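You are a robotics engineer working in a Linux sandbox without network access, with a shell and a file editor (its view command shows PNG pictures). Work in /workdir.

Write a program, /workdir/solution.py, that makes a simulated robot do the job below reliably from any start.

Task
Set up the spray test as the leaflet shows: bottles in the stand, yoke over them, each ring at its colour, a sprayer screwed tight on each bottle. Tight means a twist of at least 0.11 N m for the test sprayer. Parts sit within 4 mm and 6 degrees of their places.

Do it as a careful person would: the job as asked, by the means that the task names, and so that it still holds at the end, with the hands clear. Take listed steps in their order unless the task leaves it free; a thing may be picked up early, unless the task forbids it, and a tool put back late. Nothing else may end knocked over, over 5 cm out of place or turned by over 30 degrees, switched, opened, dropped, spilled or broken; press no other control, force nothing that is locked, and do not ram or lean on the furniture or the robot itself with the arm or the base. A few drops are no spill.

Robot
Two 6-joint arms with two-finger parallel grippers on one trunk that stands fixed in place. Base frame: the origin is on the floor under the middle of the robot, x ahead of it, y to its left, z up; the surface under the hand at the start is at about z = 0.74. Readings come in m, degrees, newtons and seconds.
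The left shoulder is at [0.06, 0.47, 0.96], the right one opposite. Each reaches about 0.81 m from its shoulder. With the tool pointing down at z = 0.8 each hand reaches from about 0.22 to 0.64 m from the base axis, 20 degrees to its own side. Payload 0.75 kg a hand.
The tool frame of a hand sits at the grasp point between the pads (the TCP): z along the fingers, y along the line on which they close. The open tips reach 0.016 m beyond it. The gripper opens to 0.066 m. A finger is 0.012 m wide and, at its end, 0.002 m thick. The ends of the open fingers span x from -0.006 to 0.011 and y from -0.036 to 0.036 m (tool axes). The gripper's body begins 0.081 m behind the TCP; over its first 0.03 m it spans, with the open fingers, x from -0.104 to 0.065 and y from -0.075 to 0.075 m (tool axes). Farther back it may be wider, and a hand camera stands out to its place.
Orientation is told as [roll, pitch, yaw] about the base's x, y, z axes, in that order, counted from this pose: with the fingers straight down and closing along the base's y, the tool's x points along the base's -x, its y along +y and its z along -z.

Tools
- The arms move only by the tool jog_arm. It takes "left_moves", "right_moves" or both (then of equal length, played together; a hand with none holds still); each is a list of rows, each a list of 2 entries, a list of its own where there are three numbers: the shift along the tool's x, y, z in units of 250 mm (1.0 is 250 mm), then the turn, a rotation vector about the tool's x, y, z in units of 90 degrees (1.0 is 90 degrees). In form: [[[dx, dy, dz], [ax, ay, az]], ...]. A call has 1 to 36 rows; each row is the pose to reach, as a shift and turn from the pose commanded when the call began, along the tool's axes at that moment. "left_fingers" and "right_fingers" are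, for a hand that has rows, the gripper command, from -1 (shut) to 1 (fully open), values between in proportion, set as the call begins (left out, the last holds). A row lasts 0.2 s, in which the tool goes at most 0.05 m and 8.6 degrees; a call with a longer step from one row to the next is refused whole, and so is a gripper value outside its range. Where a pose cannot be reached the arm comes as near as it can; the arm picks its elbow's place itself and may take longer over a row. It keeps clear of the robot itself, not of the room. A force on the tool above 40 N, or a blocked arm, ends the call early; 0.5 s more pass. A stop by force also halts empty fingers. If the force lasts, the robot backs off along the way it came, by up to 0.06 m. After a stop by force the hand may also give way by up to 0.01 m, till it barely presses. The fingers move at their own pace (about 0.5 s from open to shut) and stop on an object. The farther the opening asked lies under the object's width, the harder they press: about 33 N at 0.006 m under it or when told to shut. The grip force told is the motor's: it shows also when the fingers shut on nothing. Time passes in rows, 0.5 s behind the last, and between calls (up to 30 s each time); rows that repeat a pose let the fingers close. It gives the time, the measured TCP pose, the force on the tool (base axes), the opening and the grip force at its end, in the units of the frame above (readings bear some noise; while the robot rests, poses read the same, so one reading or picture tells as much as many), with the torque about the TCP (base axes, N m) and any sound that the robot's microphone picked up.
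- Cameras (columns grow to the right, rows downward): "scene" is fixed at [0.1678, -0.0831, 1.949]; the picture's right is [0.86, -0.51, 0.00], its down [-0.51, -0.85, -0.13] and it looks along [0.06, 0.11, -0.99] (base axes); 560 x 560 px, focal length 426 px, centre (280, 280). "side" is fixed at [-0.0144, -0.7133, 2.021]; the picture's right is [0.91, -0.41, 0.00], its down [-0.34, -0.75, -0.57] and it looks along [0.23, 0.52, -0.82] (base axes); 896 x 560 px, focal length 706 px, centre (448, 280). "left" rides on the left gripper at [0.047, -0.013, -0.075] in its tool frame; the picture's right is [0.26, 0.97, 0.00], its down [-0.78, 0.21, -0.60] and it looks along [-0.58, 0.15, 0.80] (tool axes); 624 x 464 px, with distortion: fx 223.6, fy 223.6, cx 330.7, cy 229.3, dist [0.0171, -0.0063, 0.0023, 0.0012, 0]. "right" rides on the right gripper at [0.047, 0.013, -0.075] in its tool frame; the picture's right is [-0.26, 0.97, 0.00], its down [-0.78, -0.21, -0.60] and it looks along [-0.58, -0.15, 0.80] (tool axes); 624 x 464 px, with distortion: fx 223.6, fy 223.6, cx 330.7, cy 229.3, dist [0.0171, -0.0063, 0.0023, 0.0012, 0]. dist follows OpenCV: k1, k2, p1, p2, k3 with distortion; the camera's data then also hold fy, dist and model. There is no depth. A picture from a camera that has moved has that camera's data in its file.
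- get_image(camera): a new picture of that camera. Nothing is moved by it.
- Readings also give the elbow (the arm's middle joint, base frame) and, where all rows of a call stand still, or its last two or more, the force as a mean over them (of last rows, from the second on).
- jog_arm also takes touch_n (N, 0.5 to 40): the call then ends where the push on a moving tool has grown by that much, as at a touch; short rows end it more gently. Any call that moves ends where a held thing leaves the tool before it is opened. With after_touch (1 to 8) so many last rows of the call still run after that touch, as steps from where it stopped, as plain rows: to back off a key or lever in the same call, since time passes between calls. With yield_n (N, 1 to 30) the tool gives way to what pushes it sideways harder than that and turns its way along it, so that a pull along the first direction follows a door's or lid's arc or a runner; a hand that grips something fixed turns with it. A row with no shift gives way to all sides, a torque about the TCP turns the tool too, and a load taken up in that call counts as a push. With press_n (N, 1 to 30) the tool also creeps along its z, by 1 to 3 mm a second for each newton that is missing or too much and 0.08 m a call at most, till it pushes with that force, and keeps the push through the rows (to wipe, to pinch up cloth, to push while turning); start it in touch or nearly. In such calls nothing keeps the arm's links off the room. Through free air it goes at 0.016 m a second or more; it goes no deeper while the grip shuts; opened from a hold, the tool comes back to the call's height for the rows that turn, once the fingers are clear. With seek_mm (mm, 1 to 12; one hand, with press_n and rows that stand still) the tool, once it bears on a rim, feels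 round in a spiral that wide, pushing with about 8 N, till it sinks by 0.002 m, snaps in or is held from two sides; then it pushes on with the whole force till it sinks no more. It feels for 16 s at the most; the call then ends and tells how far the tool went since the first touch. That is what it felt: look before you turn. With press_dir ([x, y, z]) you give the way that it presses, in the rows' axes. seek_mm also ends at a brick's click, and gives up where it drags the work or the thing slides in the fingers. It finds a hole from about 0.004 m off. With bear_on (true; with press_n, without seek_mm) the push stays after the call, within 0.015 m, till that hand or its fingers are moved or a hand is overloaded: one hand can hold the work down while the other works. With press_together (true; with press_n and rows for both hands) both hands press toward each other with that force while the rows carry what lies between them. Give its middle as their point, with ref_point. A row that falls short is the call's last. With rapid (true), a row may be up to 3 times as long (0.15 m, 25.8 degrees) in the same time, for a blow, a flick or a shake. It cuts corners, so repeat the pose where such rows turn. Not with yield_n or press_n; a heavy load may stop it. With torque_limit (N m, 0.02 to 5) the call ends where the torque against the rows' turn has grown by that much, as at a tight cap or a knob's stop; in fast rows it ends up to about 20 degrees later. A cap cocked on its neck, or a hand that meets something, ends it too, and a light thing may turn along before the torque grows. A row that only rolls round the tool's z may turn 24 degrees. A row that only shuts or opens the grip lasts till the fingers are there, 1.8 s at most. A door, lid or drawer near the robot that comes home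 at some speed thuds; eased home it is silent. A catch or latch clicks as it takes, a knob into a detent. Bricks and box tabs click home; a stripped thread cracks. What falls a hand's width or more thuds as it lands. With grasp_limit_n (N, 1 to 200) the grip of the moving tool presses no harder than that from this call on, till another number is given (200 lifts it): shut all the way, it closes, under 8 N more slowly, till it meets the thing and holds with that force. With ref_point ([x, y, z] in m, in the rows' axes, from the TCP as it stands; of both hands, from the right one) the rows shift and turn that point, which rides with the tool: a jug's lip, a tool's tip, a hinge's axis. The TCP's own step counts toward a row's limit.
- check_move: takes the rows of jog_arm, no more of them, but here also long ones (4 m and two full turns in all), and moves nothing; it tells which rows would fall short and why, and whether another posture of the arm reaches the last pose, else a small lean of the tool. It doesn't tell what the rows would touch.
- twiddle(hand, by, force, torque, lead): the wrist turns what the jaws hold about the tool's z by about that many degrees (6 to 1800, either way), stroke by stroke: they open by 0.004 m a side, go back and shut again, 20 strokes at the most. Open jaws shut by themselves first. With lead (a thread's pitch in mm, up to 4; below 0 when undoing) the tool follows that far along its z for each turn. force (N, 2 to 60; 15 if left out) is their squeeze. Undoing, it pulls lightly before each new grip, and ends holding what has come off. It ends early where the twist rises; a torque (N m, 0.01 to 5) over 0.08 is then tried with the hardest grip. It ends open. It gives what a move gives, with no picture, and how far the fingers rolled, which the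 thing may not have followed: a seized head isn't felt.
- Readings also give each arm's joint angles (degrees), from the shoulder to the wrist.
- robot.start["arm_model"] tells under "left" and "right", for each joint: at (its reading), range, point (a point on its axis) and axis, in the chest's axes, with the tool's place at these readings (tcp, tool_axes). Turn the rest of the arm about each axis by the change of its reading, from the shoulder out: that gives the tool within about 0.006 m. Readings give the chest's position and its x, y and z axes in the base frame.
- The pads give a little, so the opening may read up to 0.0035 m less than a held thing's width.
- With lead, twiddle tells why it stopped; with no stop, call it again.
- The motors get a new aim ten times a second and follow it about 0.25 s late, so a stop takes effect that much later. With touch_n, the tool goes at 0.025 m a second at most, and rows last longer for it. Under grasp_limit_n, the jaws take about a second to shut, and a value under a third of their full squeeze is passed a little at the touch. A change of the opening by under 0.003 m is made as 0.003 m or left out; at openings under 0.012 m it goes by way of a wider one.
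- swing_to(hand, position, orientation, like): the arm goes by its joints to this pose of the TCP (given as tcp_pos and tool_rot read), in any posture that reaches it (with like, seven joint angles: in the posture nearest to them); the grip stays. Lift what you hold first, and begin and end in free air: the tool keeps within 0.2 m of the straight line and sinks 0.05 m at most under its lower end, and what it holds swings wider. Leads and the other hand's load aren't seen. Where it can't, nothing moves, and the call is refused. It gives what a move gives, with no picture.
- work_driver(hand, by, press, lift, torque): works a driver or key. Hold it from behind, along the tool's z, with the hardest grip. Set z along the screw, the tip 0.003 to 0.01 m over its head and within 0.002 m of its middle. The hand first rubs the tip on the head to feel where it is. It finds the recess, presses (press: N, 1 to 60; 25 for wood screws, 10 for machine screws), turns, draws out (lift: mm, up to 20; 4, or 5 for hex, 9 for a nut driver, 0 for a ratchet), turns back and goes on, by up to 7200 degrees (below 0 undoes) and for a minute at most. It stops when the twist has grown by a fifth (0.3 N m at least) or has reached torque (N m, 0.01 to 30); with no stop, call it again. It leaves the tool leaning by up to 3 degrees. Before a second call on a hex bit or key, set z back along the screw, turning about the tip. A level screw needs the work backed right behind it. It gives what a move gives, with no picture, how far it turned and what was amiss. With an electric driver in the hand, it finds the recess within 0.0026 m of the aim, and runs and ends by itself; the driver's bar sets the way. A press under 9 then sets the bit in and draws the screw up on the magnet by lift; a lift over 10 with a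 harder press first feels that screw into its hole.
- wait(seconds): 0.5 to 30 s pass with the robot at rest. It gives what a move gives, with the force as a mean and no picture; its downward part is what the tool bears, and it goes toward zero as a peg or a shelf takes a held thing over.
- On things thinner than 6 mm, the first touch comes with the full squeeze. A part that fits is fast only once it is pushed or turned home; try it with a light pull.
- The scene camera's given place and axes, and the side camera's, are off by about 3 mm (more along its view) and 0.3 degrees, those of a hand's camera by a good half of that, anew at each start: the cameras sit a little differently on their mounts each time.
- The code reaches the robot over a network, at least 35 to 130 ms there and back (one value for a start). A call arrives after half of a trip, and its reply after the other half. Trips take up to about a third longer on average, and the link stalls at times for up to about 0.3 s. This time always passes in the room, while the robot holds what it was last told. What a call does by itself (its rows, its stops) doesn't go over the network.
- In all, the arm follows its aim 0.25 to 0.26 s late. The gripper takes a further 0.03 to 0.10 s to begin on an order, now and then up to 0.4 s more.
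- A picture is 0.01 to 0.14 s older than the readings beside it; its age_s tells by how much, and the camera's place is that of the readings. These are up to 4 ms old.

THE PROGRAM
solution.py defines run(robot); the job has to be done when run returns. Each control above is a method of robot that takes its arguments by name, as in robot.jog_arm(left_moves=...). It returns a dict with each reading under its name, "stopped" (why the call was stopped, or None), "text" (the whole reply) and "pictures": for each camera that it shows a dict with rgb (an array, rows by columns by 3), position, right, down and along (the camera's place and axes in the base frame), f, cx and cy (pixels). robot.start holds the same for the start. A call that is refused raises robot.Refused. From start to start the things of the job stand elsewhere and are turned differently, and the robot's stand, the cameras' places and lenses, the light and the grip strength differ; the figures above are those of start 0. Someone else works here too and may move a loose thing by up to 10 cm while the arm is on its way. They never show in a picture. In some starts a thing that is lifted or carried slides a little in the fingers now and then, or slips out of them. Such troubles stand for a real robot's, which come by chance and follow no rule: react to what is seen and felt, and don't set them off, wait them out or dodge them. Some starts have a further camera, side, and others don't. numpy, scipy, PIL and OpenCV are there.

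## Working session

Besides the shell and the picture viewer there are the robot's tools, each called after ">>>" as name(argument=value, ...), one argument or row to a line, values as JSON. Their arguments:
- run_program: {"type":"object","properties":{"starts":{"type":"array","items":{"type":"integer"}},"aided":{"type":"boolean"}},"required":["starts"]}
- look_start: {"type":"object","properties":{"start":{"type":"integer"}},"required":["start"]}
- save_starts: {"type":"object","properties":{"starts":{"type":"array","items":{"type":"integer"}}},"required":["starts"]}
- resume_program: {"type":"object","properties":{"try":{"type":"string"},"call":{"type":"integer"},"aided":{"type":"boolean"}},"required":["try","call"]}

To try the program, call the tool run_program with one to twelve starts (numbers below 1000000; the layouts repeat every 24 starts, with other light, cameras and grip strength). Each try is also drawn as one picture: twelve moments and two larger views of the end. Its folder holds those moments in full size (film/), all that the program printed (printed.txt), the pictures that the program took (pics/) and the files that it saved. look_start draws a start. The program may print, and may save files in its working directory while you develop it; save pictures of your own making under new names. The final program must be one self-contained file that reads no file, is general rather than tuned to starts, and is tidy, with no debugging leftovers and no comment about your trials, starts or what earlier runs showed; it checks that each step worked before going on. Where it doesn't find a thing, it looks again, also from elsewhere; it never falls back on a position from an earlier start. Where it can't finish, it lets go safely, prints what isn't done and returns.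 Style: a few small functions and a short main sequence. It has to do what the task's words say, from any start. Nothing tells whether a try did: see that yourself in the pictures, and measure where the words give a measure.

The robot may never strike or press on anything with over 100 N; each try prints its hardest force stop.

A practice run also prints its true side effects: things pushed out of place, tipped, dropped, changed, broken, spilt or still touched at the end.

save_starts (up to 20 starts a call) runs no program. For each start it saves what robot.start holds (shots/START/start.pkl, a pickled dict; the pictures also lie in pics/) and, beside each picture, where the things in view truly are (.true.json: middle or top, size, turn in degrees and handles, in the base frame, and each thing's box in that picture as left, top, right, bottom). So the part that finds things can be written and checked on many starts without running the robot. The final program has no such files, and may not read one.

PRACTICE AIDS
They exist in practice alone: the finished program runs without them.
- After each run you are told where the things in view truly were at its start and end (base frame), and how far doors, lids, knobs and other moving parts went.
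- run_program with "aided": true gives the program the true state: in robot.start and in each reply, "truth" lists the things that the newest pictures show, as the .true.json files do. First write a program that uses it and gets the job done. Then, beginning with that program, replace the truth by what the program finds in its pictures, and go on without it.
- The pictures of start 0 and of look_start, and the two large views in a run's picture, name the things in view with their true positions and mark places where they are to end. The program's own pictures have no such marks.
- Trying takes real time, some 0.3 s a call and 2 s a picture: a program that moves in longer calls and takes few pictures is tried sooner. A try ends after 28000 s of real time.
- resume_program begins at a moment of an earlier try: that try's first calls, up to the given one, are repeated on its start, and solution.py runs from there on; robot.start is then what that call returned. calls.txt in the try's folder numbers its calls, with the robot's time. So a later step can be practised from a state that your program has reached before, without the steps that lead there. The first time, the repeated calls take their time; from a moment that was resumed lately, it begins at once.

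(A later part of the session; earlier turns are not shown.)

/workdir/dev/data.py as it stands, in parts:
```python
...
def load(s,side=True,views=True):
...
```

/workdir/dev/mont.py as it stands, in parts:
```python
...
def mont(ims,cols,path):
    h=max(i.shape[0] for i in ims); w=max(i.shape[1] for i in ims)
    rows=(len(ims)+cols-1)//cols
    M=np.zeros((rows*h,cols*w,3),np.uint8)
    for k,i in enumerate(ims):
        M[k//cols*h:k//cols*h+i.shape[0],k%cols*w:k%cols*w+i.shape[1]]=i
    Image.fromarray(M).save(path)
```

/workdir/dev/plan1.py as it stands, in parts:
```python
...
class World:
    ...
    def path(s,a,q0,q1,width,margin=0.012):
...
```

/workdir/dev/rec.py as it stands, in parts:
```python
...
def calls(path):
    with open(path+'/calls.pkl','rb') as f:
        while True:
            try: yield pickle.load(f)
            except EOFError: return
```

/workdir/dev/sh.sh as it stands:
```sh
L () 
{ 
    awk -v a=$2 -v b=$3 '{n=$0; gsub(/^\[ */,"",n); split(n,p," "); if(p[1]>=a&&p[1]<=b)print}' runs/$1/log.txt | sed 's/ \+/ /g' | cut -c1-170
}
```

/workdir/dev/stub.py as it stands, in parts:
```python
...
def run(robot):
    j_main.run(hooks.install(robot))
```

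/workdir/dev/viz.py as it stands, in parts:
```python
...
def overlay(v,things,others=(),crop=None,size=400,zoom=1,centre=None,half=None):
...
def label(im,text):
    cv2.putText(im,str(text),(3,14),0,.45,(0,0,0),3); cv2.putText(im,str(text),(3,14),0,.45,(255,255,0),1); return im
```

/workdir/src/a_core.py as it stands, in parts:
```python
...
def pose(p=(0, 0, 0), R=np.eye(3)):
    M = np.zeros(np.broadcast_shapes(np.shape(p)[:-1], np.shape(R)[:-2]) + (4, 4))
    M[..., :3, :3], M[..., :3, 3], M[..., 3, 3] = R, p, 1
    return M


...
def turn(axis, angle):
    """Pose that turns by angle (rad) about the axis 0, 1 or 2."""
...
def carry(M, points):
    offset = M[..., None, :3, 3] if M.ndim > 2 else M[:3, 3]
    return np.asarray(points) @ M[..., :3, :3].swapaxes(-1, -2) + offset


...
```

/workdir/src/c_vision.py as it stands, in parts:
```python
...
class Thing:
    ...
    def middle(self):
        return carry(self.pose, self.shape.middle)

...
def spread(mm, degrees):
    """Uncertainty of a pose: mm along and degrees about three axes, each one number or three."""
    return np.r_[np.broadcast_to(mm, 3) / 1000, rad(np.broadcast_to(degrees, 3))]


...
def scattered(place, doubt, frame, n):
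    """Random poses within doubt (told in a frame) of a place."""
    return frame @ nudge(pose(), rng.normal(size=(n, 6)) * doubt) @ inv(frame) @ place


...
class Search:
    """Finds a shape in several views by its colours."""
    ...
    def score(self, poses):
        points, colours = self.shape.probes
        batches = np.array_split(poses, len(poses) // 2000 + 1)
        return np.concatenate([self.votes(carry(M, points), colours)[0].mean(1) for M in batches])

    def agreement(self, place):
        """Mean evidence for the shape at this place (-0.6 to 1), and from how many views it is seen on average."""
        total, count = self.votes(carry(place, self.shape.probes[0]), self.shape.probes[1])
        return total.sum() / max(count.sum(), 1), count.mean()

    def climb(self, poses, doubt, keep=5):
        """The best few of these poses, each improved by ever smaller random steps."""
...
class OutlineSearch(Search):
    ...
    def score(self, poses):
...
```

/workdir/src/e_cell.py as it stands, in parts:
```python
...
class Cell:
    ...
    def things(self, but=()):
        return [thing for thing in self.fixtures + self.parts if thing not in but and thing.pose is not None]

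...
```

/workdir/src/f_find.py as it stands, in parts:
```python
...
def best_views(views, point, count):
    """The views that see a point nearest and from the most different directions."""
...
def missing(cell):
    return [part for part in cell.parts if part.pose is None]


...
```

```bash
cd /workdir; for s in 28 41 45 46; do echo "## $s"; grep -E "===|SETBACK|setback|cranked|!!|peck|deliver (spot|back)|cpu" runs/028_start$s/log.txt | sed 's/ \+/ /g' | cut -c1-150 | grep -vE "move (bottle|yoke|.* ring) [a-zN]" ; done
```

```text
## 28
[ 187 395] peck 0 short 16.6
[ 195 407] peck 0 short 16.9
[ 203 419] peck 0 short 14.3
[ 251 517] === move sprayer ASIDE right grip 1 cost 7.5 tilt 14/0 [ 0.3 -0.22 0.77] [ 0.32 -0.17 0.76]
[ 261 538] deliver spot cost 6.1 [ 0.28 -0.03 0.76]
[ 292 596] === move sprayer blue left grip 1 cost 4.3 tilt 11/80 [ 0.29 -0.01 0.76] [0.49 0.13 0.86]
[ 356 728] cranked 98 True share 0.78 gone 440 turned 451 lean 0.1 [-0.14 -0.08 -2.83]
[ 356 728] === move sprayer red right grip 2 cost 4.5 tilt 2/90 [ 0.37 -0.35 0.76] [0.49 0.02 0.86]
[ 380 790] peck 0 short 6.5
[ 421 874] cranked 101 True share 0.86 gone 430 turned 430 lean 1.2 [ 2.04 0.14 -4.98]
[ 438 904] cranked 14 True share 0.64 gone 25 turned 22 lean 0.1 [-2.11 0.2 0.77]
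[ 438 904] === move sprayer green right grip 4 cost 9.0 tilt 28/35 [ 0.48 -0.26 0.77] [ 0.32 -0.33 0.76]
[ 449 931] deliver spot cost 5.0 [ 0.32 -0.35 0.76]
[ 461 956] === move sprayer green right grip 1 cost 3.2 tilt 34/60 [ 0.33 -0.33 0.76] [0.38 0.13 0.86]
[ 485 1009] peck 0 short 17.8
[ 487 1013] peck 1 short 19.2
[ 489 1016] peck 2 short 19.0
[ 495 1025] peck 0 short 5.3
[ 497 1028] peck 1 short 5.3
[ 499 1031] peck 2 short 5.9
[ 506 1042] peck 0 short 5.4
[ 550 1131] cranked 100 True share 0.70 gone 460 turned 454 lean 1.3 [-0.28 0.41 -3.26]
[ 550 1131] === move sprayer yellow right grip 4 cost 22.6 tilt 36/20 [ 0.53 -0.07 0.76] [ 0.6 -0.41 0.76]
[ 560 1155] deliver spot cost 4.7 [ 0.61 -0.44 0.76]
[ 560 1155] setback no clear way for the right arm
[ 560 1155] deliver spot cost 4.6 [ 0.59 -0.42 0.76]
[ 572 1187] === move sprayer yellow right grip 1 cost 2.9 tilt 19/80 [ 0.61 -0.41 0.76] [0.39 0.02 0.86]
[ 635 1315] cranked 100 True share 0.63 gone 455 turned 450 lean 0.1 [-0.55 0.77 -3.26]
[ 636 1321] cpu 77.704028314
## 41
[ 157 352] === move sprayer ASIDE right grip 4 cost 22.0 tilt 28/48 [ 0.46 -0.01 0.81] [ 0.56 -0.37 0.76]
[ 166 380] SETBACK the fingers did not shut on the sprayer
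[ 291 708] SETBACK not to be seen: sprayer
[ 306 746] peck 0 short 37.2
[ 309 752] peck 1 short 29.2
[ 313 759] peck 2 short 15.2
[ 324 775] SETBACK the left arm cannot go straight there
[ 324 775] === move sprayer ASIDE left grip 4 cost 7.7 tilt 28/40 [ 0.35 -0.2 0.77] [0.51 0.58 0.76]
[ 325 778] SETBACK no clear way for the left arm
[ 326 782] === move sprayer ASIDE left grip 4 cost 7.8 tilt 40/48 [ 0.35 -0.2 0.77] [0.45 0.44 0.76]
[ 327 785] SETBACK no clear way for the left arm
[ 328 789] === move sprayer ASIDE left grip 4 cost 8.1 tilt 40/48 [ 0.35 -0.2 0.77] [0.32 0.4 0.76]
[ 339 811] deliver spot cost 4.9 [0.39 0.4 0.76]
[ 362 864] deliver spot cost 3.6 [ 0.3 -0.06 0.74]
[ 426 995] deliver spot cost 3.5 [ 0.29 -0.02 0.74]
[ 481 1113] === move sprayer blue left grip 1 cost 2.8 tilt 11/80 [0.4 0.41 0.76] [0.5 0.18 0.86]
[ 485 1128] SETBACK the sprayer is not where it should be
[ 528 1234] === move sprayer blue left grip 1 cost 3.1 tilt 19/80 [0.46 0.36 0.76] [0.5 0.18 0.86]
[ 550 1278] peck 0 short 7.5
[ 552 1281] peck 1 short 7.3
[ 554 1285] peck 2 short 6.3
[ 596 1363] cranked 98 True share 0.72 gone 445 turned 453 lean 0.6 [-0.34 -0.68 -3.23]
[ 596 1363] === move sprayer red right grip 0 cost 3.6 tilt 75/75 [ 0.47 -0.15 0.84] [0.5 0.07 0.86]
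[ 664 1509] cranked 102 True share 0.73 gone 450 turned 451 lean 0.2 [-0.17 0.56 -2.81]
[ 664 1509] === move sprayer green right grip 2 cost 6.1 tilt 9/90 [ 0.5 -0.24 0.76] [0.39 0.18 0.86]
[ 732 1656] cranked 101 True share 0.66 gone 460 turned 452 lean 0.3 [ 0.14 0.49 -3.56]
[ 732 1656] === move sprayer yellow right grip 4 cost 8.5 tilt 46/48 [ 0.5 -0.03 0.76] [ 0.32 -0.29 0.76]
[ 743 1684] deliver spot cost 4.7 [ 0.34 -0.34 0.76]
[ 756 1714] === move sprayer yellow right grip 1 cost 2.7 tilt 21/70 [ 0.35 -0.35 0.76] [0.39 0.07 0.86]
[ 820 1846] cranked 98 True share 0.69 gone 445 turned 454 lean 0.0 [-0.19 -0.11 -2.82]
[ 821 1852] cpu 116.829742185
## 45
[ 194 438] deliver spot cost 4.9 [ 0.31 -0.07 0.74]
[ 249 551] === move sprayer ASIDE right grip 1 cost 9.0 tilt 27/33 [ 0.39 -0.31 0.76] [ 0.27 -0.38 0.76]
[ 259 576] deliver spot cost 6.5 [ 0.27 -0.38 0.76]
[ 287 634] peck 0 short 14.8
[ 315 684] === move sprayer blue right grip 0 cost 4.8 tilt 60/60 [ 0.36 -0.15 0.84] [0.39 0.18 0.86]
[ 329 716] setback the right arm cannot go straight there
[ 333 727] setback the right arm cannot go straight there
[ 334 728] deliver back cost inf [ 0.37 -0.15 0.85]
[ 348 757] === move sprayer blue right grip 1 cost 7.8 tilt 35/60 [ 0.25 -0.38 0.76] [0.39 0.18 0.86]
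[ 359 782] deliver spot cost 7.6 [ 0.41 -0.39 0.76]
[ 369 798] === move sprayer blue right grip 1 cost 7.8 tilt 35/60 [ 0.39 -0.38 0.76] [0.39 0.18 0.86]
[ 378 823] deliver spot cost 10.4 [ 0.48 -0.38 0.76]
[ 388 837] === move sprayer blue right grip 2 cost 8.4 tilt 3/0 [ 0.47 -0.19 0.76] [ 0.28 -0.13 0.76]
[ 398 865] deliver spot cost 6.4 [ 0.28 -0.13 0.76]
[ 411 894] === move sprayer blue left grip 2 cost 5.6 tilt 1/90 [ 0.27 -0.14 0.76] [0.39 0.18 0.86]
[ 478 1037] cranked 100 True share 0.84 gone 440 turned 451 lean 0.5 [ 0.02 0.8 -1.67]
[ 478 1037] === move sprayer red right grip 0 cost 2.1 tilt 29/30 [ 0.36 -0.15 0.84] [0.39 0.07 0.86]
[ 502 1089] peck 0 short 7.5
[ 504 1092] peck 1 short 7.6
[ 506 1095] peck 2 short 7.7
[ 554 1188] cranked 102 True share 0.71 gone 455 turned 452 lean 0.3 [-0.53 0.97 -2.78]
[ 554 1188] === move sprayer green right grip 1 cost 3.1 tilt 35/60 [ 0.46 -0.37 0.76] [0.28 0.18 0.86]
[ 558 1201] SETBACK the sprayer is not where it should be
[ 570 1230] === move sprayer green right grip 1 cost 7.0 tilt 25/29 [ 0.45 -0.07 0.76] [ 0.31 -0.38 0.76]
[ 579 1251] deliver spot cost 5.5 [ 0.31 -0.38 0.76]
[ 591 1277] === move sprayer green right grip 1 cost 3.2 tilt 34/60 [ 0.31 -0.36 0.76] [0.28 0.18 0.86]
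[ 654 1410] cranked 99 True share 0.68 gone 455 turned 452 lean 0.9 [ 0.07 0.42 -3.56]
[ 654 1410] === move sprayer yellow right grip 2 cost 3.5 tilt 3/90 [ 0.49 -0.29 0.76] [0.28 0.07 0.86]
[ 722 1558] cranked 104 True share 0.64 gone 455 turned 451 lean 0.9 [-0.15 1.62 -3.53]
[ 723 1564] cpu 94.469863529
## 46
[ 202 459] === move sprayer ASIDE right grip 4 cost 9.4 tilt 53/48 [ 0.46 -0.31 0.77] [0.37 0.26 0.76]
[ 212 486] deliver spot cost 6.1 [0.37 0.26 0.76]
[ 237 546] deliver spot cost 3.7 [0.33 0.03 0.74]
[ 286 655] peck 0 short 21.0
[ 338 754] === move sprayer blue left grip 1 cost 2.8 tilt 10/80 [0.36 0.24 0.76] [0.54 0.14 0.86]
[ 342 769] SETBACK the sprayer is not where it should be
[ 355 796] === move sprayer blue left grip 1 cost 2.9 tilt 19/80 [0.36 0.24 0.76] [0.54 0.14 0.86]
[ 419 926] cranked 98 True share 0.67 gone 435 turned 447 lean 0.7 [ 0.42 0.16 -4.16]
[ 419 926] === move sprayer red right grip 1 cost 3.1 tilt 42/60 [ 0.43 -0.08 0.77] [0.54 0.03 0.86]
[ 467 1032] cranked 36 False share 0.71 gone 130 turned 123 lean 0.9 [ 0.16 0.24 -0.85]
[ 501 1103] cranked 84 True share 0.69 gone 340 turned 321 lean 0.5 [-1.46 0.28 -1.79]
[ 501 1103] === move sprayer green right grip 2 cost 4.3 tilt 37/90 [ 0.45 -0.14 0.76] [0.43 0.14 0.86]
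[ 526 1164] peck 0 short 7.7
[ 568 1250] cranked 101 True share 0.64 gone 460 turned 451 lean 0.3 [-0.33 0.31 -3.52]
[ 568 1250] === move sprayer yellow right grip 4 cost 9.6 tilt 57/60 [ 0.61 -0.23 0.76] [ 0.34 -0.33 0.76]
[ 578 1276] deliver spot cost 5.4 [ 0.37 -0.34 0.76]
[ 579 1279] !! call 579 stopped in row 5 (right hand): the held thing left the tool; the commanded pose is now the measured one
[ 579 1279] !! call 579 stopped stopped in row 5 (right hand): the held thing left the tool; the commanded pose is now the measured one
[ 579 1279] setback the right arm was stopped: stopped in row 5 (right hand): the held thing left the tool; the commanded pose is now the measured one
[ 580 1280] SETBACK the right arm was stopped: stopped in row 5 (right hand): the held thing left the tool; the commanded pose is now the measured one
[ 592 1304] === move sprayer yellow right grip 4 cost 7.8 tilt 18/20 [ 0.62 -0.25 0.76] [ 0.41 -0.44 0.76]
[ 601 1322] deliver spot cost 4.6 [ 0.42 -0.43 0.76]
[ 613 1346] === move sprayer yellow right grip 1 cost 2.9 tilt 17/80 [ 0.43 -0.45 0.76] [0.43 0.03 0.86]
[ 677 1475] cranked 101 True share 0.64 gone 455 turned 449 lean 0.2 [-0.07 0.12 -3.82]
[ 678 1481] cpu 80.423581874
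```

View /workdir/runs/028_start41/film.png

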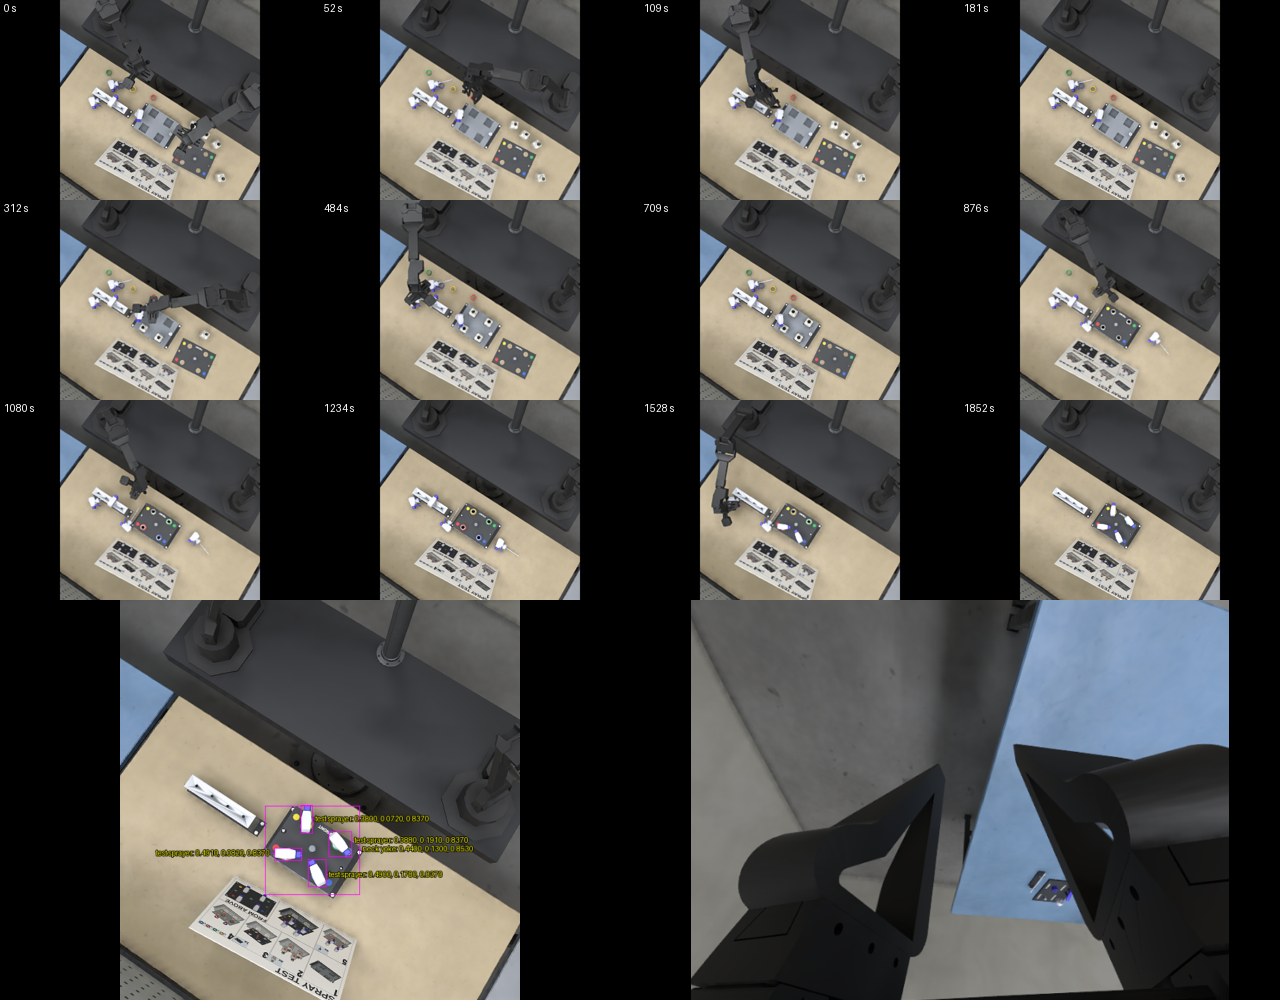

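```bash
cd /workdir; source dev/sh.sh; L 028_start41 150 340 | grep -vE "feel miss|drift" | cut -c1-150 | awk 'NR<28 || NR>75' | head -120
```

```text
[ 150 343] inspect bottle share 0.96 count 139 width 23.7 slid [ 0.39 0.04 -0.21 0.13 -0.02 0.34]
[ 150 343] offset [-0.04 -0.18 -0.06] to mend [-1.31 -0.01 -0.95] [0.13 0.13 0.29]
[ 154 348] inspect bottle share 0.96 count 114 width 23.7 slid [ 0.14 -0. 0.11 0.02 -0.12 0.15]
[ 154 348] lowered 0 [-0. 0.06 2.18] [-0.05 -0.07 -0.16]
[ 157 352] locate bottle share 0.92 count 135 [-0.36 0.38 -0.12] [-0.11 0.19 -0.6 ]
[ 157 352] === move sprayer ASIDE right grip 4 cost 22.0 tilt 28/48 [ 0.46 -0.01 0.81] [ 0.56 -0.37 0.76]
[ 162 372] locate sprayer share 0.71 count 172 [-0.13 0.12 -0.6 ] [-0.12 0.28 0.08]
[ 166 380] shut 0.0 lift 0.03
[ 166 380] SETBACK the fingers did not shut on the sprayer
[ 179 406] recall sprayer share 0.28 count 1654
[ 179 406] sprayer anchor [ 0.44 -0.16 0.9 ] share 0.67 agreement 0.10 views 1.8
[ 179 406] sprayer anchor [ 0.44 -0.15 0.86] share 0.67 agreement 0.10 views 1.8
[ 179 406] sprayer anchor [ 0.57 -0.27 0.76] share 0.68 agreement 0.03 views 1.2
[ 179 406] sprayer anchor [ 0.54 -0.25 0.77] share 0.67 agreement 0.08 views 1.9
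[ 179 406] sprayer anchor [0.51 0.05 0.85] share 0.30 agreement 0.05 views 3.7
[ 179 406] sprayer anchor [ 0.47 -0.17 0.74] share 0.26 agreement -0.04 views 1.9
[ 179 406] sprayer anchor [ 0.47 -0.17 0.85] share 0.30 agreement 0.12 views 1.3
[ 179 406] sprayer anchor [ 0.38 -0.22 0.74] share 0.79 agreement 0.14 views 0.7
[ 179 406] sprayer anchor [ 0.38 -0.21 0.78] share 0.75 agreement 0.10 views 0.8
[ 179 406] sprayer anchor [ 0.42 -0.23 0.76] share 0.75 agreement 0.15 views 0.7
[ 217 510] recall sprayer share 0.22 count 1552
[ 217 510] sprayer anchor [ 0.38 -0.21 0.75] share 0.73 agreement 0.02 views 2.4
[ 217 510] sprayer anchor [ 0.44 -0.16 0.9 ] share 0.65 agreement 0.11 views 2.6
[ 217 510] sprayer anchor [ 0.54 -0.24 0.77] share 0.70 agreement 0.06 views 2.4
[ 217 510] sprayer anchor [0.51 0.06 0.84] share 0.23 agreement 0.06 views 4.8
[ 217 510] sprayer anchor [ 0.57 -0.27 0.76] share 0.72 agreement 0.04 views 2.6
[ 217 510] sprayer anchor [ 0.45 -0.16 0.86] share 0.65 agreement 0.10 views 2.6
```

```bash
cd /workdir; cat dev/shown.py; ls runs/028_start41/pics | sed -n '50,130p' | grep png | tr '\n' ' '; cat dev/mont.py; cat dev/rec.py
```

```text
"""montage of shown pictures of a run between two call numbers: shown.py dir from to [cols] [scale]"""
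import sys,glob,re; sys.path[:0]=['/workdir/dev']
from mont import *
d=sys.argv[1]; a,b=int(sys.argv[2]),int(sys.argv[3]); cols=int(sys.argv[4]) if len(sys.argv)>4 else 3; k=float(sys.argv[5]) if len(sys.argv)>5 else .7
L=[int(l[1:5]) for l in open(d+'/log.txt') if re.match(r'\[.{9}\] (locate|inspect|cranked)',l)]
fs=sorted(glob.glob(d+'/shown/*.jpg'))
ims=[cv2.resize(np.array(Image.open(f)),None,fx=k,fy=k,interpolation=cv2.INTER_AREA) for n,f in zip(L,fs) if a<=n<=b]
mont(ims,cols,'/workdir/tmp/m.png'); print(len(ims))
064_right.png 067_right.png 069_right.png 072_right.png 076_right.png 079_right.png 083_right.png 085_right.png 088_right.png 090_right.png 092_right.png 095_right.png 097_scene.png 098_side.png 099_scene.png 100_side.png 103_left.png 110_left.png 115_left.png 119_left.png 122_left.png 125_left.png 131_left.png 136_left.png 140_left.png 144_left.png 147_left.png 154_left.png 158_left.png 163_left.png 166_left.png 169_left.png 176_left.png 180_left.png 185_left.png 188_left.png 194_right.png 205_right.png 207_right.png 209_right.png 211_scene.png import sys,pickle,numpy as np,cv2
from PIL import Image
def mont(ims,cols,path):
    h=max(i.shape[0] for i in ims); w=max(i.shape[1] for i in ims)
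    rows=(len(ims)+cols-1)//cols
    M=np.zeros((rows*h,cols*w,3),np.uint8)
    for k,i in enumerate(ims):
        M[k//cols*h:k//cols*h+i.shape[0],k%cols*w:k%cols*w+i.shape[1]]=i
    Image.fromarray(M).save(path)
import sys,pickle,time,os; sys.path[:0]=['/workdir/src','/workdir/dev']
import numpy as np, builtins
np.set_printoptions(precision=2,suppress=True,linewidth=190)
builtins.note=lambda *a:print(*a,flush=True)
class Rec:
    """records all calls (pictures kept on disk) """
    def __init__(s,robot): s.r=robot; s.start=robot.start; s.Refused=robot.Refused; s.f=open('calls.pkl','wb'); s.n=0; s.last=robot.start; s.put('start',{},robot.start)
    def put(s,name,kw,r): pickle.dump((name,kw,dict(r)),s.f); s.f.flush()
    def __getattr__(s,name):
        def call(**kw):
            r=getattr(s.r,name)(**kw); s.n+=1; s.put(name,kw,r); s.last=r; return r
        return call
def calls(path):
    with open(path+'/calls.pkl','rb') as f:
        while True:
            try: yield pickle.load(f)
            except EOFError: return
```

```bash
cd /workdir; cat > dev/pics.py <<'E'
"""montage of the raw pictures of a run between two call numbers: pics.py run from to [cols] [scale] [cams]"""
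import sys; sys.path[:0]=['/workdir/dev']
from mont import *
from rec import calls
from viz import label
d='/workdir/runs/'+sys.argv[1]; a,b=int(sys.argv[2]),int(sys.argv[3]); cols=int(sys.argv[4]) if len(sys.argv)>4 else 3; k=float(sys.argv[5]) if len(sys.argv)>5 else .7
cams=sys.argv[6].split(',') if len(sys.argv)>6 else ['left','right']; ims=[]
for n,(nm,kw,r) in enumerate(calls(d)):
    if n>b: break
    if n>=a and nm=='get_image' and kw['camera'] in cams: ims.append(label(cv2.resize(r['pictures'][kw['camera']]['rgb'],None,fx=k,fy=k,interpolation=cv2.INTER_AREA),'%d %s'%(n,kw['camera'])))
mont(ims,cols,'/workdir/tmp/m.png'); print(len(ims))
E
python dev/pics.py 028_start41 160 192 3 0.75; source dev/sh.sh;  L 028_start41 160 168;  L 028_start41 292 340 | grep -vE "feel miss|drift|anchor" | cut -c1-150
```

```text
9
[ 162 372] locate sprayer share 0.71 count 172 [-0.13 0.12 -0.6 ] [-0.12 0.28 0.08]
[ 164 377] feel miss [ 0.91 -1.01 2.13] [ 0.01 -0.01 0.14] force [ 0.6 0.3 -1. ]
[ 165 378] feel miss [-0.02 -0.95 -0.64] [-0.22 0.05 -0.13] force [ 1.7 0.6 -0.9]
[ 166 380] shut 0.0 lift 0.03
[ 166 380] SETBACK the fingers did not shut on the sprayer
[ 294 722] locate yoke share 0.91 count 241 [-0.03 -0.13 0.06] [ 0.13 0.01 -0.01]
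[ 298 729] shut 19.2 lift 0.02
[ 300 731] inspect yoke share 0.97 count 177 width 19.2 slid [-0.12 0.35 0. 0.06 -0.01 0.08]
[ 300 731] deliver goal cost 0.4 [0.45 0.13 0.83]
[ 304 742] inspect yoke share 0.94 count 179 width 19.2 slid [ 1.51 0.6 0.05 3.04 -7.69 1.83]
[ 304 742] offset [0. 0. 0.] to mend [-4.15 2.19 -5.52] [5.18 7.09 1.73]
[ 306 746] peck 0 short 37.2
[ 309 752] peck 1 short 29.2
[ 313 759] peck 2 short 15.2
[ 317 764] inspect yoke share 0.96 count 208 width 19.2 slid [ 3.83 -0.32 -2.64 -3.07 -15.12 -0.89]
[ 317 764] lowered 0 [ 6.75 -1.79 20.26] [ -0.63 -15.94 -0.12]
[ 319 767] inspect yoke share 0.96 count 214 width 19.2 slid [ 0.26 0.11 0. -0.1 0.11 -0.04]
[ 319 767] offset [ 1.98 -0.13 -0.21] to mend [-3.63 0.58 1.12] [ 0.28 15.62 0.24]
[ 323 774] inspect yoke share 0.98 count 211 width 19.2 slid [ 0.16 0.28 0.09 0.06 -0.09 -0.05]
[ 323 774] lowered 0 [0.63 0.1 0.33] [-0.02 0.2 -0.01]
[ 324 775] SETBACK the left arm cannot go straight there
[ 324 775] === move sprayer ASIDE left grip 4 cost 7.7 tilt 28/40 [ 0.35 -0.2 0.77] [0.51 0.58 0.76]
[ 325 778] SETBACK no clear way for the left arm
[ 326 782] === move sprayer ASIDE left grip 4 cost 7.8 tilt 40/48 [ 0.35 -0.2 0.77] [0.45 0.44 0.76]
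[ 327 785] SETBACK no clear way for the left arm
[ 328 789] === move sprayer ASIDE left grip 4 cost 8.1 tilt 40/48 [ 0.35 -0.2 0.77] [0.32 0.4 0.76]
[ 333 801] locate sprayer share 0.79 count 286 [ 0.15 -1. 0.39] [-1.07 0.01 0.47]
[ 337 809] shut 3.0 lift 0.02
[ 339 811] inspect sprayer share 0.78 count 9 width 3.0 slid [-1.58 0.61 -1.59 -2.03 -1.73 -0.98]
[ 339 811] deliver spot cost 4.9 [0.39 0.4 0.76]
```

View /workdir/tmp/m.png

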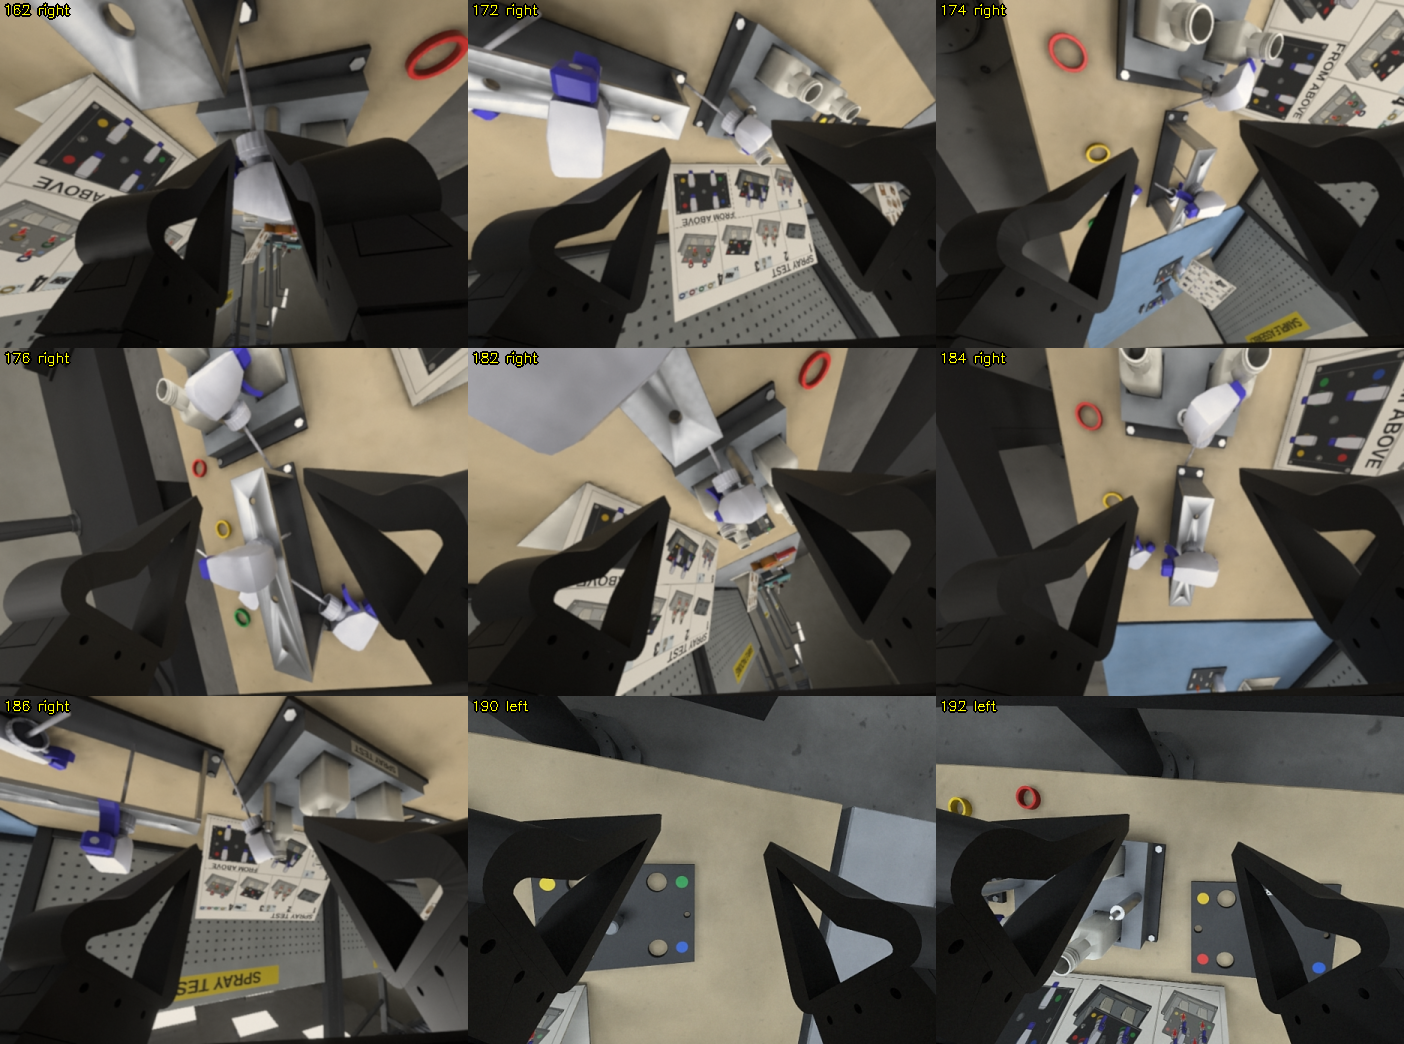

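```bash
cd /workdir; cat > dev/freeze.py <<'E'
"""freeze.py run func n1 n2 ...: replays a run with its own code and pickles the cell at the first entry of func at or after each call number.
thaw(path) loads it under the present code."""
import sys,pickle,builtins,os
import numpy as np
def table():
    import j_main as J
    T={k:getattr(J,k) for k in 'STAND RACK LEAFLET BOTTLE YOKE SPRAYER FINGER PALM LIMB PLATFORM'.split()}
    T.update({'ring'+k:v for k,v in J.RINGS.items()})
    for k,sh in list(T.items()):
        for i,g in enumerate(J.GRIPS.get(sh,[])): T['%s/%d'%(k,i)]=g
    return T
def thaw(path,robot=None):
    T=table(); T['robot']=robot
    class U(pickle.Unpickler):
        def persistent_load(s,k): return T[k]
    cell=U(open(path,'rb')).load()
    for v in cell.views:
        v.depths={}
    return cell
if __name__=='__main__':
    d='/workdir/runs/'+sys.argv[1]; sys.path[:0]=[d+'/src']; func=sys.argv[2]; ns=sorted(map(int,sys.argv[3:]))
    def calls(path):
        with open(path+'/calls.pkl','rb') as f:
            while True:
                try: yield pickle.load(f)
                except EOFError: return
    class Again:
        Refused=KeyError
        def __init__(s): s.it=calls(d); s.start=next(s.it)[2]; s.n=0
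        def __getattr__(s,name):
            def call(**kw):
                nm,k,r=next(s.it); s.n+=1; s.last=r
                assert nm==name and all(np.allclose(kw[x],k[x],atol=1e-3) for x in kw if x.endswith('moves')),(s.n,nm,name)
                return r
            return call
    builtins.note=builtins.show=builtins.judge=lambda *a:None
    import j_main; r=Again(); ids={id(v):k for k,v in table().items()}; ids[id(r)]='robot'
    class P(pickle.Pickler):
        def persistent_id(s,o): return ids.get(id(o))
    f0=getattr(j_main,func)
    def f(cell,*a,**k):
        if r.n>=ns[0]:
            path='/workdir/tmp/fz_%s_%d.pkl'%(sys.argv[1],ns.pop(0)); P(open(path,'wb')).dump(cell); print(path,r.n)
            if not ns: os._exit(0)
        return f0(cell,*a,**k)
    for m in list(sys.modules.values()):
        if getattr(m,'__file__',None) and d in m.__file__ and getattr(m,func,None) is f0: setattr(m,func,f)
    j_main.run(r)
E
export OMP_NUM_THREADS=1 OPENBLAS_NUM_THREADS=1; time python -u dev/freeze.py 028_start41 discover_all 170 200; ls -la tmp/fz*; df -h /workdir | tail -1; du -sh runs
```

```text
Setback: the fingers did not shut on the sprayer
/workdir/tmp/fz_028_start41_170.pkl 179
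/workdir/tmp/fz_028_start41_200.pkl 217
-rw-r--r-- 1 agent agent  30869758 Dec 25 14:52 tmp/fz_028_start41_170.pkl
-rw-r--r-- 1 agent agent 126782969 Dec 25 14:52 tmp/fz_028_start41_200.pkl
/dev/vda        252G  8.1G   74G  10% /
5.7G	runs
real	0m44.109s
user	0m43.619s
sys	0m0.336s
```

```bash
cd /workdir; cat > tmp/d1.py <<'E'
import sys; sys.path[:0]=['/workdir/dev']
from cases import *
from freeze import thaw
np.set_printoptions(precision=3,suppress=True,linewidth=200)
cell=thaw('/workdir/tmp/fz_028_start41_170.pkl'); part=missing(cell)[0]; known=cell.things()
print(len(cell.views),part.last)
views=best_views(cell.views,np.array([.47,.03,.85]),7); S=Search(SPRAYER,views,known)
t0=time.time(); res=[]
C=pose(carry(part.last,[0,0,-.095]))
poses=scattered(part.last,spread(6,20),C,6000)@turn(2,rng.uniform(-3.2,3.2,6000))
for M in S.climb(poses,spread(5,8),30):
    t=Thing('',SPRAYER,M); f=Fit(t,views,known,FREE,None,(8,6,5,4,3,2,1.5,1)); res.append((f.share,S.score(M[None])[0],S.score(t.pose[None])[0],S.agreement(t.pose),t))
res.sort(key=lambda r:-r[0]); print(time.time()-t0)
for r in res[:8]: print(np.array(r[:3]),r[3],r[4].middle(),deg(gap(part.last,r[4].pose)[3:]))
print('best colour',max(r[1] for r in res))
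ims=[cv2.resize(overlay(v,[res[0][4]],known,crop=1,zoom=1),(468,348)) for v in views[:3]]
for k in (0,1): ims+=[cv2.resize(np.dstack([((m[k]+.6)*159).astype(np.uint8)]*3),(468,348)) for m,_ in S.maps[:3]]
mont(ims,3,'/workdir/tmp/m.png')
E
export OMP_NUM_THREADS=1 OPENBLAS_NUM_THREADS=1; python tmp/d1.py
```

```text
5 [[ 0.89  -0.425 -0.163  0.456]
 [ 0.453  0.794  0.405 -0.002]
 [-0.043 -0.434  0.9    0.826]
 [ 0.     0.     0.     1.   ]]
1.6436140537261963
[0.728 0.625 0.641] (np.float32(0.13365453), np.float32(4.7984495)) [0.473 0.005 0.806] [-9.046 19.451 12.934]
[ 0.533  0.015 -0.005] (np.float32(-0.6), np.float32(0.007751938)) [0.485 0.074 0.735] [  -0.221 -157.787  -86.413]
[0.466 0.585 0.522] (np.float32(0.111649774), np.float32(4.6744184)) [0.476 0.012 0.804] [-2.977 15.833 14.485]
[0.347 0.483 0.381] (np.float32(0.095845796), np.float32(3.9767442)) [0.485 0.026 0.794] [ 5.231 11.838 12.316]
[ 0.332  0.092 -0.148] (np.float32(-0.03152294), np.float32(4.705426)) [0.46  0.004 0.807] [-17.545  60.75  110.224]
[ 0.244 -0.024 -0.101] (np.float32(-0.021413853), np.float32(4.713178)) [ 0.47  -0.003  0.825] [  4.766 -37.21  -99.018]
[0.236 0.383 0.213] (np.float32(0.18967916), np.float32(1.1240311)) [0.484 0.07  0.75 ] [-46.952   1.009  32.129]
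[ 0.225  0.255 -0.128] (np.float32(-0.084195085), np.float32(1.5193799)) [0.485 0.053 0.783] [-69.403 -28.492 -36.75 ]
best colour 0.62537104
```

View /workdir/tmp/m.png

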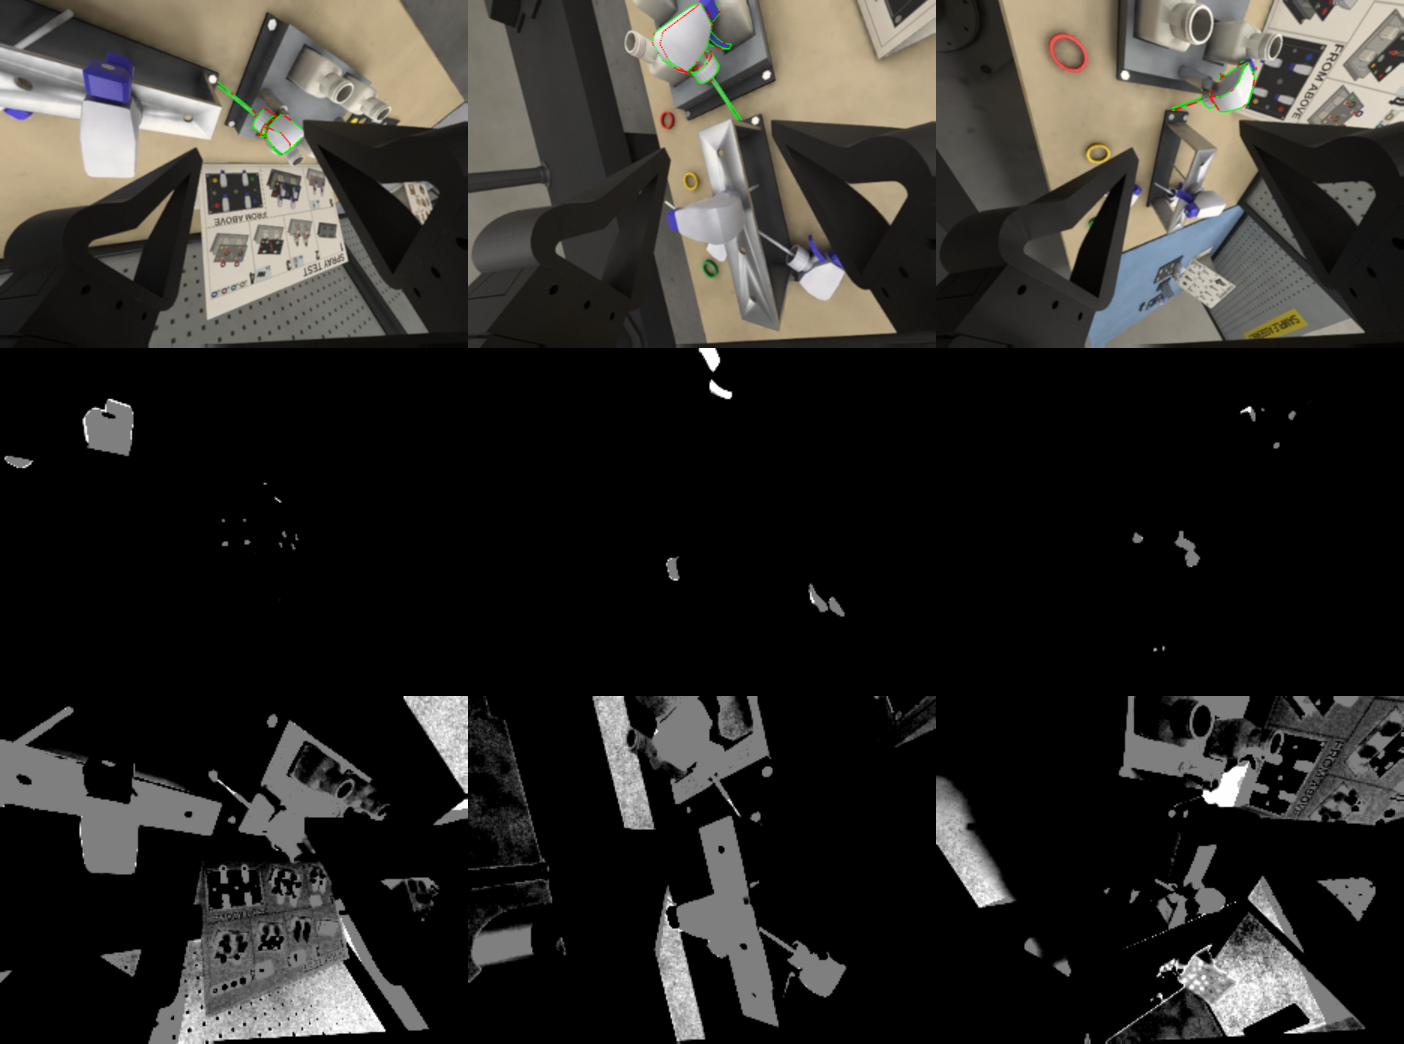

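```bash
cd /workdir; source dev/sh.sh; L 028_start41 170 292 | grep -E "anchor \[ ?0.(4[6-9]|5[0-3]) +-?0.0" ; cat dev/data.py; ls tmp/*.py | tr '\n' ' '; grep -l discover_all tmp/*.py
```

```text
[ 179 406] sprayer anchor [0.51 0.05 0.85] share 0.30 agreement 0.05 views 3.7
[ 217 510] sprayer anchor [0.51 0.06 0.84] share 0.23 agreement 0.06 views 4.8
[ 254 609] sprayer anchor [ 0.49 -0.06 0.74] share 0.22 agreement -0.55 views 0.5
[ 291 708] sprayer anchor [0.51 0.07 0.84] share 0.27 agreement 0.07 views 5.3
[ 291 708] sprayer anchor [ 0.49 -0.06 0.74] share 0.18 agreement -0.32 views 3.3
import sys,glob; sys.path[:0]=['/workdir/src','/workdir/dev']
from fake import *
from rec import calls
from e_cell import *
def folder(s): return sorted(glob.glob(f'/workdir/runs/02[234]_start{s}'))[-1]
def load(s,side=True,views=True):
    d=folder(s); C=pickle.load(open(d+'/cal.pkl','rb')); it=calls(d); start=next(it)[2]
    r=Kin(start); cell=Cell(r); cell.fixed=C['fixed']; cell.tints=C['tints']
    if not side: cell.fixed.pop('side',None)
    for a,e in zip(cell.arms,C['errors']): a.errors=e
    cell.fixtures=[Thing(n,sh,p) for (n,sh),p in zip((('stand',STAND),('rack',RACK),('leaflet',LEAFLET)),C['fixtures'])]
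    cell.stand,cell.leaflet=cell.fixtures[0],cell.fixtures[2]
    truth={}; cell.robot=Still(start,{})
    for name,kw,rep in it:
        if name=='get_image':
            for t in rep['truth']: truth[t['name'],tuple(np.round(np.array(t['centre'])/.012))]=t
            if views and (kw['camera']!='side' or side): cell.robot.pics=rep['pictures']; cell.picture({'left':cell.arms[0],'right':cell.arms[1]}.get(kw['camera'],kw['camera']))
        else:
            for a in cell.arms: a.read(rep); a.goal=a.q
    cell.robot=r
    # true stand place
    p=cell.stand.pose[:3,3]; true=np.array([.34+.05*round((p[0]-.34)/.05),.03+.05*round((p[1]-.03)/.05),.74])
    cell.to_true=pose(true)@inv(cell.stand.pose)
    return cell,[t for t in truth.values() if t['name']!='leaflet']
CENTRE={'sprayer':(.007,0,-.015),'bottle':(0,0,.057),'yoke':(0,0,.02),'ring':(0,0,.005)}
def compare(cell,thing,truth):
    kind=thing.name.split()[-1]; M=cell.to_true@thing.pose; c=carry(M,CENTRE[kind])
    t=min((t for t in truth if all(w in t['name'] for w in thing.name.split())),key=lambda t:norm(c-t['centre']))
    return (c-t['centre'])*1000,deg(lean(M))-t['tilt'],t
tmp/built.py tmp/c1.py tmp/c2.py tmp/c3.py tmp/c4.py tmp/c5.py tmp/c6.py tmp/c7.py tmp/d1.py tmp/e1.py tmp/h1.py tmp/h2.py tmp/h3.py tmp/h4.py tmp/l1.py tmp/p1.py tmp/p2.py tmp/p3.py tmp/p4.py tmp/p5.py tmp/p6.py tmp/p7.py tmp/p8.py tmp/s1.py tmp/s2.py tmp/t1.py tmp/t2.py tmp/t3.py tmp/t4.py tmp/t5.py tmp/t6.py tmp/t7.py tmp/t8.py tmp/t9.py tmp/built.py
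tmp/t4.py
```

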